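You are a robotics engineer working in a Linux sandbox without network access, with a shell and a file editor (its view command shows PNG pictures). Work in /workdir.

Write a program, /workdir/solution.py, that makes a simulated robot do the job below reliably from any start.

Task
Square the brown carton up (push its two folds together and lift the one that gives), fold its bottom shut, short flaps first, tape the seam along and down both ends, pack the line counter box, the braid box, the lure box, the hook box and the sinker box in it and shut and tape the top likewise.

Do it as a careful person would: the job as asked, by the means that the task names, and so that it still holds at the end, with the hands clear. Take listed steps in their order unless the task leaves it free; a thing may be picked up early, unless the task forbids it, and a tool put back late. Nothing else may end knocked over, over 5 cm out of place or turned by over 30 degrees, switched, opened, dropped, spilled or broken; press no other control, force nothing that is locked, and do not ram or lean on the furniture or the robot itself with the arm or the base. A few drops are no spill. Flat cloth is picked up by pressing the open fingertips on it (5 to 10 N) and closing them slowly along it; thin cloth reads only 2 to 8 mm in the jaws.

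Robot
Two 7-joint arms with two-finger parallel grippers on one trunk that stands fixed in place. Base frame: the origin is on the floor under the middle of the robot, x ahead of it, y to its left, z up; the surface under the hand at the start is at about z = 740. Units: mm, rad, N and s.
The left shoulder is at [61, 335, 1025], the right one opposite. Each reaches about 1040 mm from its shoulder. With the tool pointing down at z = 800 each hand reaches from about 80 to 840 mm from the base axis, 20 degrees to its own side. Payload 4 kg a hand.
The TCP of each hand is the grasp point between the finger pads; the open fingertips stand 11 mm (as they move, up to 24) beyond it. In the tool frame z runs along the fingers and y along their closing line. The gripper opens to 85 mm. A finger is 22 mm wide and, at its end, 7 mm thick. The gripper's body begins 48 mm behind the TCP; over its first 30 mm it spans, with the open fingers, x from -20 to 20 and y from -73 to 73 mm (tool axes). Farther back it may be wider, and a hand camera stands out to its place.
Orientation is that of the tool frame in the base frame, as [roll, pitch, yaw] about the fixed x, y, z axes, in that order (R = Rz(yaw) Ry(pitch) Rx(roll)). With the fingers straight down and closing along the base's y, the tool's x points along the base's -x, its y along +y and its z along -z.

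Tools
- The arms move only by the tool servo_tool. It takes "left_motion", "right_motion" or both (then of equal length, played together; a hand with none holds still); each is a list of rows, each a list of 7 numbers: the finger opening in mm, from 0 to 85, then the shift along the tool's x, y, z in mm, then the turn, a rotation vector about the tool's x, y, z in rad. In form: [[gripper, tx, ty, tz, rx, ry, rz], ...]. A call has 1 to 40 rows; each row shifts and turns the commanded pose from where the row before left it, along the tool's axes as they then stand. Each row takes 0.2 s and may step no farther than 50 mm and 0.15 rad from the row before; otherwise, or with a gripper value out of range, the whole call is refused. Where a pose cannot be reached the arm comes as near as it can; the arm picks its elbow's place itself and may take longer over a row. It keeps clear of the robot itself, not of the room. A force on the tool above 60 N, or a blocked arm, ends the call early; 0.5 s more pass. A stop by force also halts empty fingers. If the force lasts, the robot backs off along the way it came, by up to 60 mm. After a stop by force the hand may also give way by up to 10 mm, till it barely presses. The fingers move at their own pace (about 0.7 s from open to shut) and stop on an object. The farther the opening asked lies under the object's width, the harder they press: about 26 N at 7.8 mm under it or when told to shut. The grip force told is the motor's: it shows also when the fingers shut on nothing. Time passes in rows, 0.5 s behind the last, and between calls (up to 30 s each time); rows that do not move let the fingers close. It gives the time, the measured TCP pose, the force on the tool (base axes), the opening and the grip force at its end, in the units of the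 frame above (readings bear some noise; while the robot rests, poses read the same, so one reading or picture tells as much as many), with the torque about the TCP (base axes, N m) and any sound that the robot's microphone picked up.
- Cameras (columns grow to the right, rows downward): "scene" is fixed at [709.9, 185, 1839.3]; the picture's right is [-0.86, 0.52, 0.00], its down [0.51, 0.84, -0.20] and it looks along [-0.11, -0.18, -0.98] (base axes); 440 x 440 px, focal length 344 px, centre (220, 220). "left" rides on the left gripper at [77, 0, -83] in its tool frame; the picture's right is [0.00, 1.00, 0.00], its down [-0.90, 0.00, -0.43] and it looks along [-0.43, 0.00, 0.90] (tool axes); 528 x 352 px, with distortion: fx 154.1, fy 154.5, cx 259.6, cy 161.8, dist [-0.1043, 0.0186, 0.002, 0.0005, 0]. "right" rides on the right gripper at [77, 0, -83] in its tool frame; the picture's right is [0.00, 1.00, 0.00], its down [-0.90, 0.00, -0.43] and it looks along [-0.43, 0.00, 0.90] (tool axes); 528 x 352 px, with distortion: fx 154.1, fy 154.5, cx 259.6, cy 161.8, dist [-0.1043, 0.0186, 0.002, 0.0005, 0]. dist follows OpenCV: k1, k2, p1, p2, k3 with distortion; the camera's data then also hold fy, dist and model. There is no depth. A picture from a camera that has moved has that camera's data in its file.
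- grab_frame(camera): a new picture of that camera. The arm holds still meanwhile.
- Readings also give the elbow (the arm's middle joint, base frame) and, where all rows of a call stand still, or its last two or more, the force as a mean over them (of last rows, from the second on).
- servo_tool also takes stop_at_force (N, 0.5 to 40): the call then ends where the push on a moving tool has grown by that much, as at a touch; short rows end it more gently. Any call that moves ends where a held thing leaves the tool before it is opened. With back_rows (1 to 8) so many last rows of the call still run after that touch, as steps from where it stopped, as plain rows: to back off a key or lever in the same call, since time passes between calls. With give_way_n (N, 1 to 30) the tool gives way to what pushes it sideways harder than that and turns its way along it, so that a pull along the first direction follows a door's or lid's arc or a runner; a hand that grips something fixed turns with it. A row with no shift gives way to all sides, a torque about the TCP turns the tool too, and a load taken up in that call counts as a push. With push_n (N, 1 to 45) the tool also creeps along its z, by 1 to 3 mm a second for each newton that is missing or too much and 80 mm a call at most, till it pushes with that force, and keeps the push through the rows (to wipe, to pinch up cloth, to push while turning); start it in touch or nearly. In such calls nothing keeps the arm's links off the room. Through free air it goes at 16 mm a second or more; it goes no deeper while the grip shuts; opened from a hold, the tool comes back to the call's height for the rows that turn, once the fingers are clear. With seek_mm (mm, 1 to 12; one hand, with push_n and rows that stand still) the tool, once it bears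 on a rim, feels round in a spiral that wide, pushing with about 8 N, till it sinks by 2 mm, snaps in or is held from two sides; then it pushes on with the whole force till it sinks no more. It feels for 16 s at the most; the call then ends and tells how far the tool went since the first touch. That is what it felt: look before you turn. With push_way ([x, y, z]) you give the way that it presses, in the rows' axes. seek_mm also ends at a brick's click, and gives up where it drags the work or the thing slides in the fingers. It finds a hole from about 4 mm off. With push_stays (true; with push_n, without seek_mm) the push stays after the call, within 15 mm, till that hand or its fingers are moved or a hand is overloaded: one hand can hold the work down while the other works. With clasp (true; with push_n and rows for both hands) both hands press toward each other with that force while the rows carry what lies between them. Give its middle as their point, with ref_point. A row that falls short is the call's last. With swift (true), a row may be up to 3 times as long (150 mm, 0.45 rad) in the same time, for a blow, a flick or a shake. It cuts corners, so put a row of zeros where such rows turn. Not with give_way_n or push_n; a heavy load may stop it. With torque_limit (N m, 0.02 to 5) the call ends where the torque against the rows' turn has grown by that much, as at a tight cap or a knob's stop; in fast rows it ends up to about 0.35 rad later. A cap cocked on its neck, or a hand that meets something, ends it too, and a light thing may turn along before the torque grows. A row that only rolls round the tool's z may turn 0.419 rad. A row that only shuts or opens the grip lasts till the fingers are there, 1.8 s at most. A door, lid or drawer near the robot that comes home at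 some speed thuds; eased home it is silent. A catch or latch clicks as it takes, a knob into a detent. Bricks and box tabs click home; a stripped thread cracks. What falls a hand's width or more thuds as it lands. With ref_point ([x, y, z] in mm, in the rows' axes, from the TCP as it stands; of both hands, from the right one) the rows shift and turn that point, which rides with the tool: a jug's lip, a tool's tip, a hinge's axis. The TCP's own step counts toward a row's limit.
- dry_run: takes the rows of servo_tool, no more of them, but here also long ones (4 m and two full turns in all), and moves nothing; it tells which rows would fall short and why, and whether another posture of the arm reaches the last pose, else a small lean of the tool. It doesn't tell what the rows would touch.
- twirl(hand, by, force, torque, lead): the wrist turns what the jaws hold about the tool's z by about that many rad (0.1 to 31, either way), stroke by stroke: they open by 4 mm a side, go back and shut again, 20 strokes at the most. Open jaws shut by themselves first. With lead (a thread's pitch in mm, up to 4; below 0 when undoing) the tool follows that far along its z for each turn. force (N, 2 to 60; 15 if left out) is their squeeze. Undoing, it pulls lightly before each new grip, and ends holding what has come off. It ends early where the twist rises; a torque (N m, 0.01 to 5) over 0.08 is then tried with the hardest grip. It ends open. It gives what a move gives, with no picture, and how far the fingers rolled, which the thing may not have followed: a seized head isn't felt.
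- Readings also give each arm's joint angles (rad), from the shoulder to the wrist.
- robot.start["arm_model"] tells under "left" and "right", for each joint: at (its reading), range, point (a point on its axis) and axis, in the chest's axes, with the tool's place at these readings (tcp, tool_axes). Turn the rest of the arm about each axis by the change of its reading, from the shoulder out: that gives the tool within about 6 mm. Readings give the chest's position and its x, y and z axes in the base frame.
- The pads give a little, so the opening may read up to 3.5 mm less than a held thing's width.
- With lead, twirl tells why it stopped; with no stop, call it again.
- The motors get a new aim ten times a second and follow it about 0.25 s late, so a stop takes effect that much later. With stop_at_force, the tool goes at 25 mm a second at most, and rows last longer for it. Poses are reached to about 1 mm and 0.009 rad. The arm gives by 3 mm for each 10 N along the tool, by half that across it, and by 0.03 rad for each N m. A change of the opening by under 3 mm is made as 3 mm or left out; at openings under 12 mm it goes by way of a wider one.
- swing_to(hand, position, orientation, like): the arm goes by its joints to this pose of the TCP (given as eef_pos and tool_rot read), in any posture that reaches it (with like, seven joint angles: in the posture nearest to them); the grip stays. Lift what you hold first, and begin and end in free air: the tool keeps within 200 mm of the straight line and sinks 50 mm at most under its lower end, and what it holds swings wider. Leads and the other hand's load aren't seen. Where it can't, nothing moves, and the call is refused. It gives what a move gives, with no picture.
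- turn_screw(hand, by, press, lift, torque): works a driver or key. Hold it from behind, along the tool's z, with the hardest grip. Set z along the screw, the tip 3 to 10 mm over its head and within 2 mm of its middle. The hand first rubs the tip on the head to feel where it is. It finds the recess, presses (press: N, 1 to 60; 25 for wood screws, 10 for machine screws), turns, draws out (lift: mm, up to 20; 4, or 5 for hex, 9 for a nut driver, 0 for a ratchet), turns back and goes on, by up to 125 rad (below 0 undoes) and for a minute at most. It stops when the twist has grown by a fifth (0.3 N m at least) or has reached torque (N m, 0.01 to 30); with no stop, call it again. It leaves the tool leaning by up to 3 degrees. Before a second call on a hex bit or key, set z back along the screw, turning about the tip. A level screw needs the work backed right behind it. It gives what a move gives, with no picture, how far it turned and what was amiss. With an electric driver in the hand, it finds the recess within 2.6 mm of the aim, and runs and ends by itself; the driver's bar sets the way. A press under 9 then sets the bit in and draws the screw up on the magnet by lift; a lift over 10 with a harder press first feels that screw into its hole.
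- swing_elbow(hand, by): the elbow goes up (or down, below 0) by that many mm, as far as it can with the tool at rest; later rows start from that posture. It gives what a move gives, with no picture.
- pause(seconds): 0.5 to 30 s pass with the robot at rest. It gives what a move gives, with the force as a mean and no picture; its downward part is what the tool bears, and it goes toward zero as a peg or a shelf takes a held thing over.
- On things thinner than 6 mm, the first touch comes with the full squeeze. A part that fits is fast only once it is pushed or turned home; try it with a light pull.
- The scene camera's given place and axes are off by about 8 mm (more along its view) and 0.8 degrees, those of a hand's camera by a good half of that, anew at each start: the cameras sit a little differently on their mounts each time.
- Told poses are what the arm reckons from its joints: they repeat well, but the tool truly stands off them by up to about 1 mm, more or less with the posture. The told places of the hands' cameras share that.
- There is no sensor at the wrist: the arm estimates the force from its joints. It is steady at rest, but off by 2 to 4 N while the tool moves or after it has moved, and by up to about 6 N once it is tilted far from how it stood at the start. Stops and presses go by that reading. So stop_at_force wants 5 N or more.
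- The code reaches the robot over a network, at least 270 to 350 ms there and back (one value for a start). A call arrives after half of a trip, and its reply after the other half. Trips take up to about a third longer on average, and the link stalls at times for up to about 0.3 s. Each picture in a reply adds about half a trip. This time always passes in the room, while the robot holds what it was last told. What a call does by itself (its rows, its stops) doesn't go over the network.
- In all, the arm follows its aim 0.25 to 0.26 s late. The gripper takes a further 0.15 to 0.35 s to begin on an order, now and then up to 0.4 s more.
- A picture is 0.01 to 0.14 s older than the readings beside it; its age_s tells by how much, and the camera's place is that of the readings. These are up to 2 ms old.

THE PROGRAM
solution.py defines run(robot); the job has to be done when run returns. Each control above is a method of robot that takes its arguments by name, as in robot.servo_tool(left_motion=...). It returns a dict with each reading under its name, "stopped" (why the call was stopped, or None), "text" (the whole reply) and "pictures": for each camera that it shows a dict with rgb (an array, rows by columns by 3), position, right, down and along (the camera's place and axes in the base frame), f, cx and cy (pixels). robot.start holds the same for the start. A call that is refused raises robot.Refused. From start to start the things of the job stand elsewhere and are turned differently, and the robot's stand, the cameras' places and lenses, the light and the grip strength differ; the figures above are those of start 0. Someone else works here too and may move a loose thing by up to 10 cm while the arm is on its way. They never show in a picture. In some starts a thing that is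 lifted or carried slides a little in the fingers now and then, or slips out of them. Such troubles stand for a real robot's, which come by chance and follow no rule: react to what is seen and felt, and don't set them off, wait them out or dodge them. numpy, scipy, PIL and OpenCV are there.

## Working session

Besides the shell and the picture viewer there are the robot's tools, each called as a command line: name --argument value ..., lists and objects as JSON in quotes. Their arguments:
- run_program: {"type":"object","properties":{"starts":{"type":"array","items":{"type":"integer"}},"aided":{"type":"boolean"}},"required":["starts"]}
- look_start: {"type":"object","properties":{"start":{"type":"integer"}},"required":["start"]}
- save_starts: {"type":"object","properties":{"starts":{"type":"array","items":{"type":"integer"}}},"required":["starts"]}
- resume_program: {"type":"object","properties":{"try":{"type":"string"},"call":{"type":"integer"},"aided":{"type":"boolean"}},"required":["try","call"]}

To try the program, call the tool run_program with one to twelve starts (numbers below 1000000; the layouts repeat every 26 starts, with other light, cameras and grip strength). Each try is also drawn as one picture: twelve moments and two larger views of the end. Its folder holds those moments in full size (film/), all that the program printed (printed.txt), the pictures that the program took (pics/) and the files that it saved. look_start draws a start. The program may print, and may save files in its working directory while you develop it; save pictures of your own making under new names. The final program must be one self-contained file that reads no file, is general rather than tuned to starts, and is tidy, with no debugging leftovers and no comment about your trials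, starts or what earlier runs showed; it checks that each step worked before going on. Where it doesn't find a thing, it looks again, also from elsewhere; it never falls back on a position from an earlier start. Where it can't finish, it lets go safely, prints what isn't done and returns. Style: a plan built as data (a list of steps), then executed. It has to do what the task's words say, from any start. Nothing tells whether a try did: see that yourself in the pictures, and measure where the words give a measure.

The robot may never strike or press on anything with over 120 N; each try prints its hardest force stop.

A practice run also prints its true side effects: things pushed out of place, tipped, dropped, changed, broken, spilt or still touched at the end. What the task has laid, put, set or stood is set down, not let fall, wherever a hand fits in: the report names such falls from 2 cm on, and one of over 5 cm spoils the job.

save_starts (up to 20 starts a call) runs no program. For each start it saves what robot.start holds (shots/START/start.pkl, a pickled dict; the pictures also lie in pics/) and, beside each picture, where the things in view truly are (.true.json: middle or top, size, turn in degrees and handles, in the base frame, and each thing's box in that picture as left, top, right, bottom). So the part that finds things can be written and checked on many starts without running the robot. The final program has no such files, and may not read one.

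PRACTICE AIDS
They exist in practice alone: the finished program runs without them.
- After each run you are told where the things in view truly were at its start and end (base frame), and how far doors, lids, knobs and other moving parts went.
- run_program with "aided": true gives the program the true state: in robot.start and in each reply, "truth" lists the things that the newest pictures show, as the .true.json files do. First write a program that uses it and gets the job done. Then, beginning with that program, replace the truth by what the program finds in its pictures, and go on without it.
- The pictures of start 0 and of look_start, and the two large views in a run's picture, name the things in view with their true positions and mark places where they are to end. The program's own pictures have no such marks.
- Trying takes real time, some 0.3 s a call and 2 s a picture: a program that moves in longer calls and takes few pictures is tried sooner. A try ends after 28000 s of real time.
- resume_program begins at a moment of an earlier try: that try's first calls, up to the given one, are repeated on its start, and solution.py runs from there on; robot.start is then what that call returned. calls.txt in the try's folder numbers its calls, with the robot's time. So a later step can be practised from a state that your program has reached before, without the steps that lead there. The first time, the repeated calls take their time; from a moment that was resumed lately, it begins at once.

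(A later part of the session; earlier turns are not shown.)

View /workdir/v/i.png

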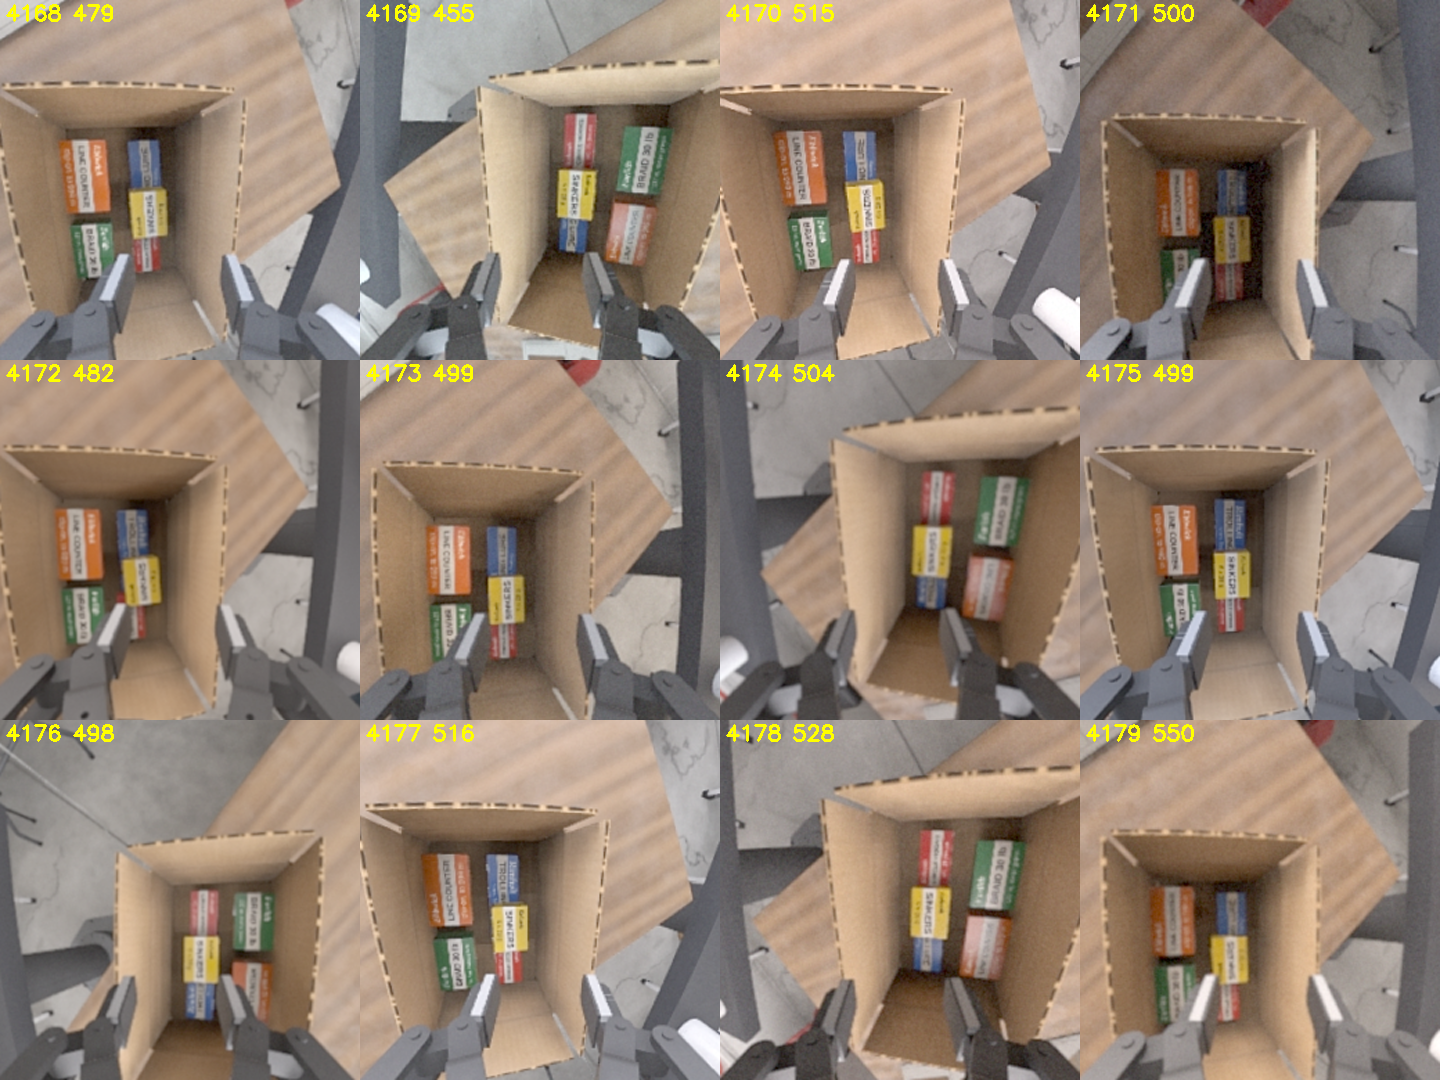

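View /workdir/v/f.png

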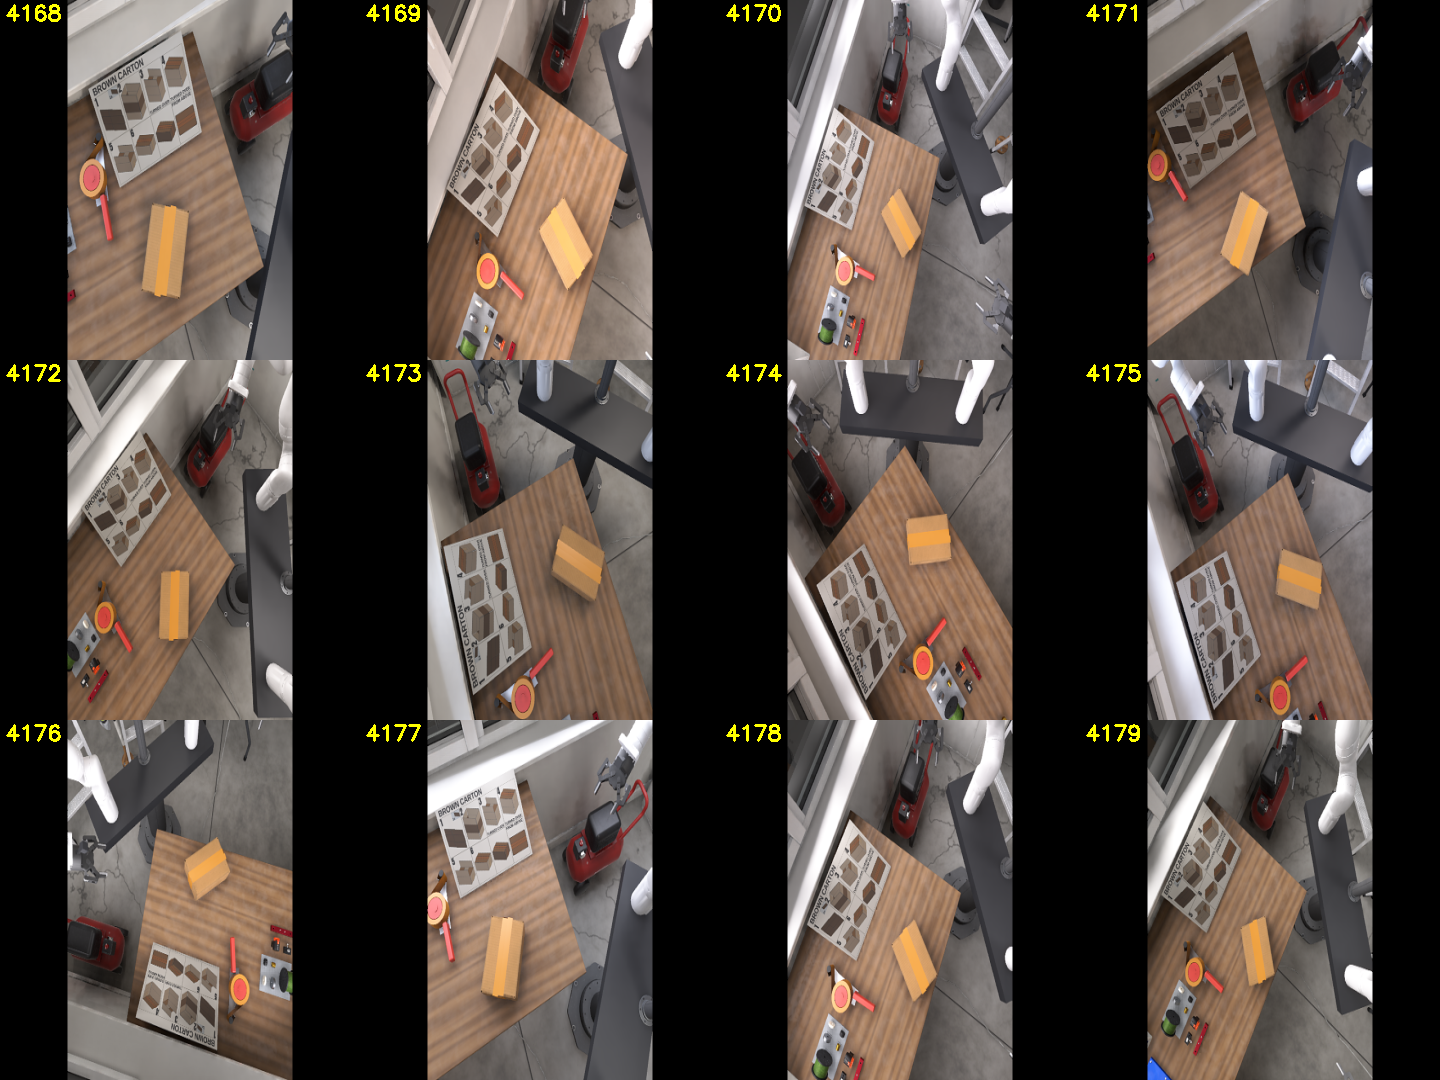

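View /workdir/v/e1.png

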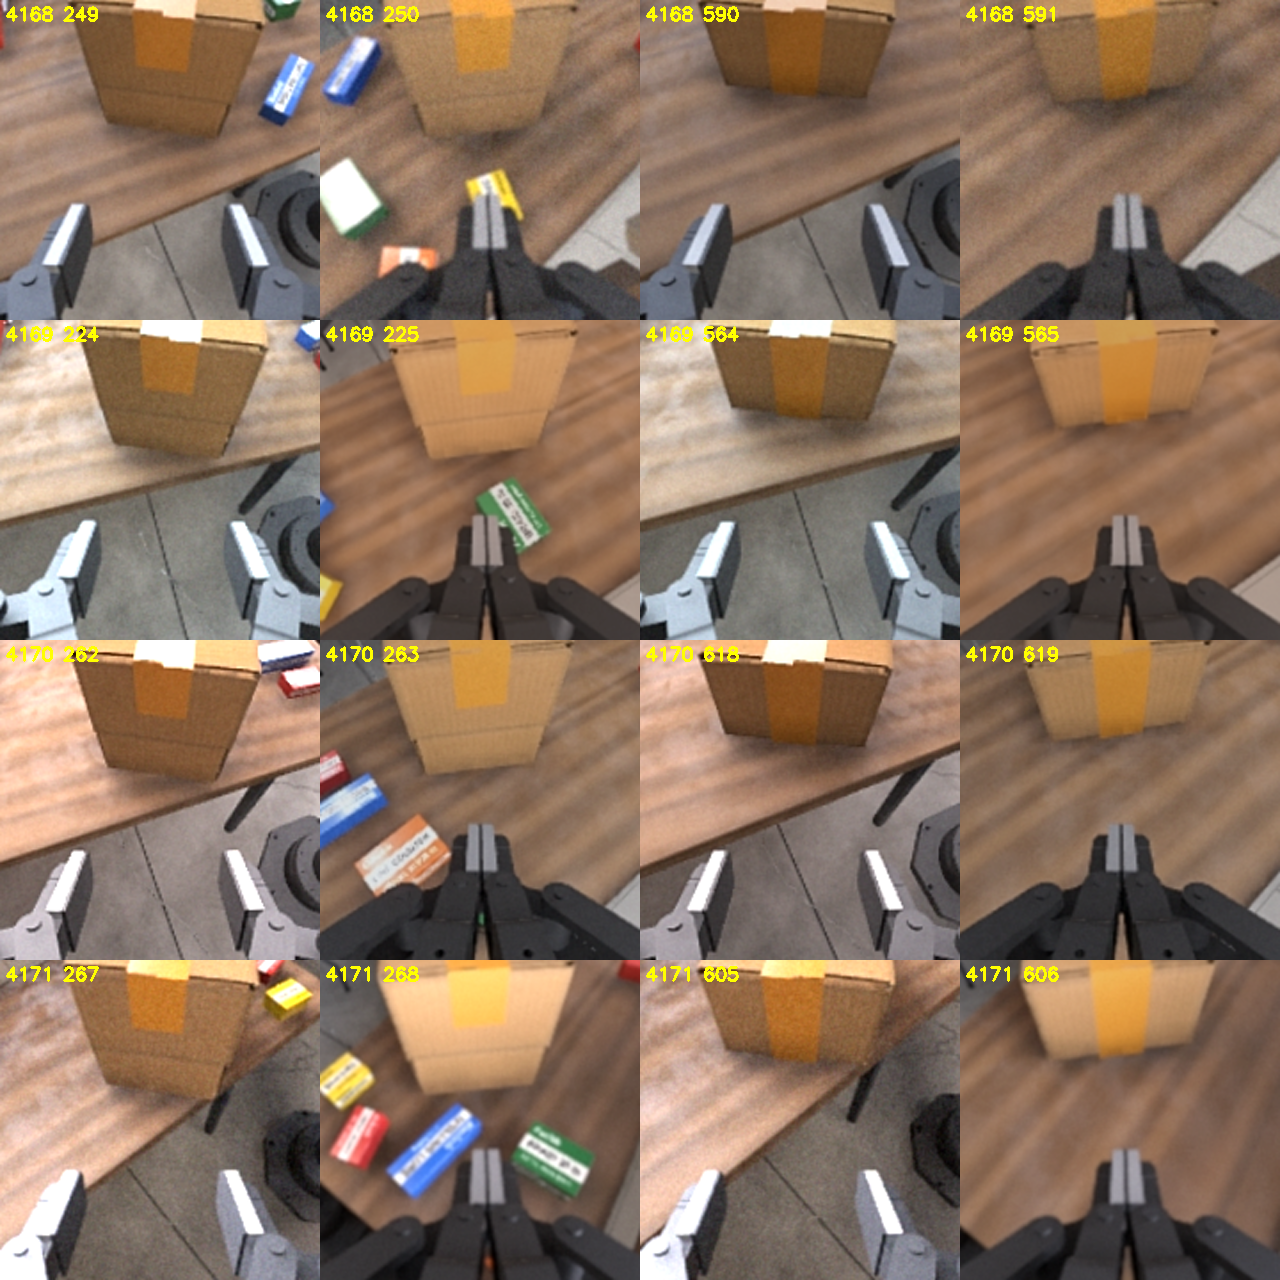

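View /workdir/v/e2.png

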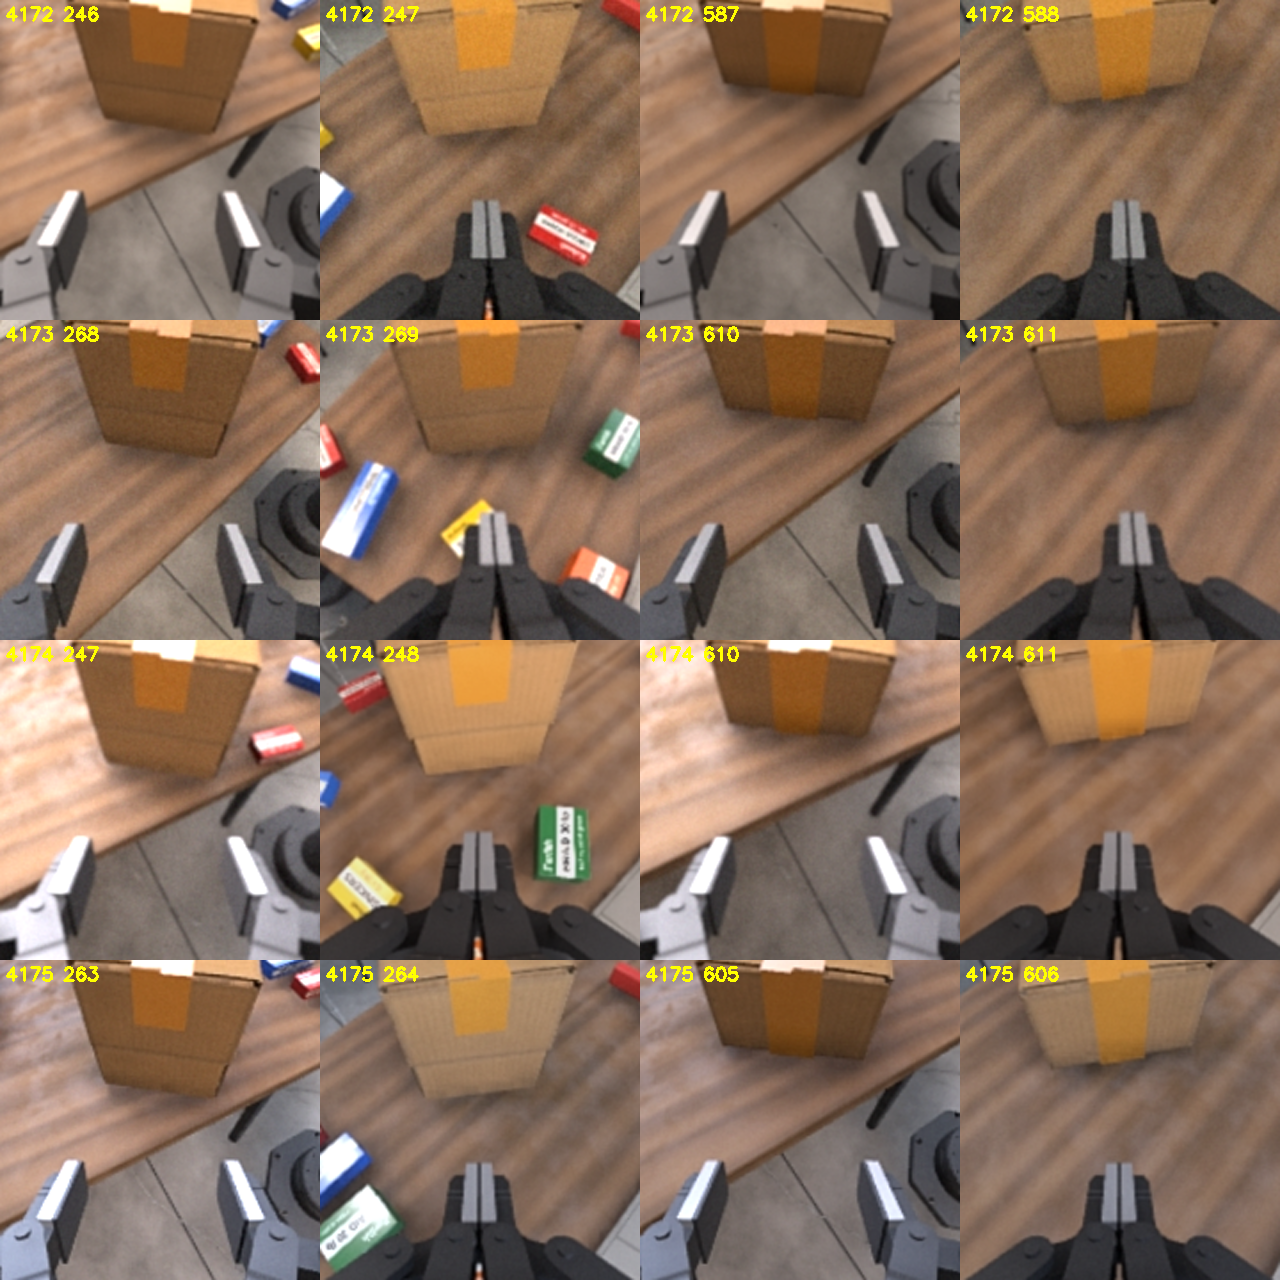

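View /workdir/v/e3.png

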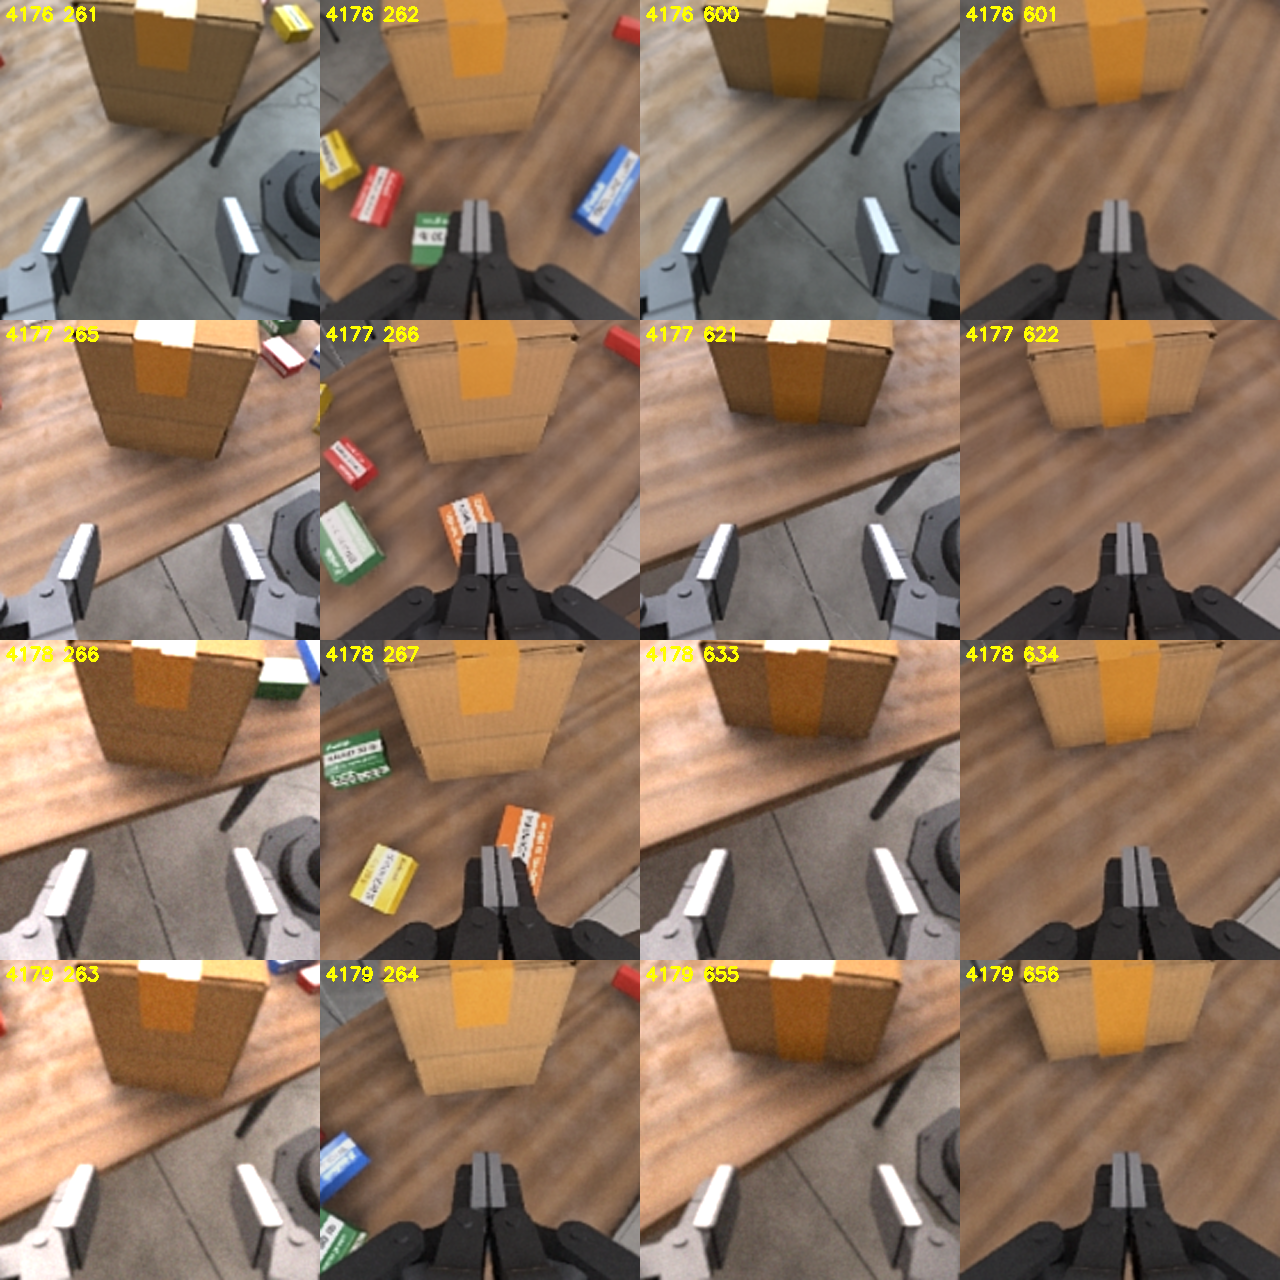

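```bash
cd /workdir; python - <<'E'
import ast,re,collections
s=open('solution.py').read(); t=ast.parse(s)
words=collections.Counter(re.findall(r'\w+',s))
defs=[n.name for n in ast.walk(t) if isinstance(n,(ast.FunctionDef,ast.ClassDef))]+[x.id for n in t.body if isinstance(n,ast.Assign) for x in ast.walk(n) if isinstance(x,ast.Name) and isinstance(x.ctx,ast.Store)]+[a.asname or a.name for n in t.body if isinstance(n,(ast.Import,ast.ImportFrom)) for a in n.names]
print('unused',[d for d in defs if words[d]<2])
for f in ast.walk(t):
    if isinstance(f,ast.FunctionDef):
        st={x.id for x in ast.walk(f) if isinstance(x,ast.Name) and isinstance(x.ctx,ast.Store)}|{a.arg for a in f.args.args}; ld={x.id for x in ast.walk(f) if isinstance(x,ast.Name) and isinstance(x.ctx,ast.Load)}
        if st-ld-{'_','self'}: print(f.name,st-ld-{'_','self'})
print('longest',sorted(map(len,s.split('\n')))[-5:])
E
grep -n -i "open(\|start [0-9]\|trial\|earlier\|debug\|TODO\|print(" solution.py; sed -n 1,30p solution.py; cmp solution.py bak/solution_099.py && echo same
```

```text
unused []
blocks {'along'}
longest [132, 133, 135, 142, 144]
347:                print('At %.0f s a thing has slipped out of the %s hand.' % (reply['time_s'], hand))
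1362:def pop_open(job, harder):
1437:            pop_open(job, min(2 * attempt, 6))
2311:                    print('The %s was set down in the carton, but does not show there.' % name)
2378:            print('Could not %s: %s.' % (name, trouble))
2387:            print('Not done: %s.' % '; '.join(name for name, *_ in PLAN[number:]))
2389:    print('The carton is packed and taped.')
"""Square a flat carton, shut and tape its bottom, pack five boxes and shut and tape its top.

Lengths are in mm, angles in degrees unless they are joint angles, and poses are 4 x 4
matrices in the base frame.  The job is the list PLAN at the end of this file.
"""
import contextlib
import itertools
import re

import cv2
import numpy as np
from scipy.spatial.transform import Rotation

HANDS = ('left', 'right')
SIDE = {'left': 1, 'right': -1}
OTHER = {'left': 'right', 'right': 'left'}
TABLE = 740.0
X, Y, Z = np.eye(3)


class Trouble(Exception):
    """A step could not be done."""


class NoWay(Trouble):
    """An arm finds no free way to a pose."""


class Lost(Trouble):
    """What a hand held has slipped out of it."""
same
```

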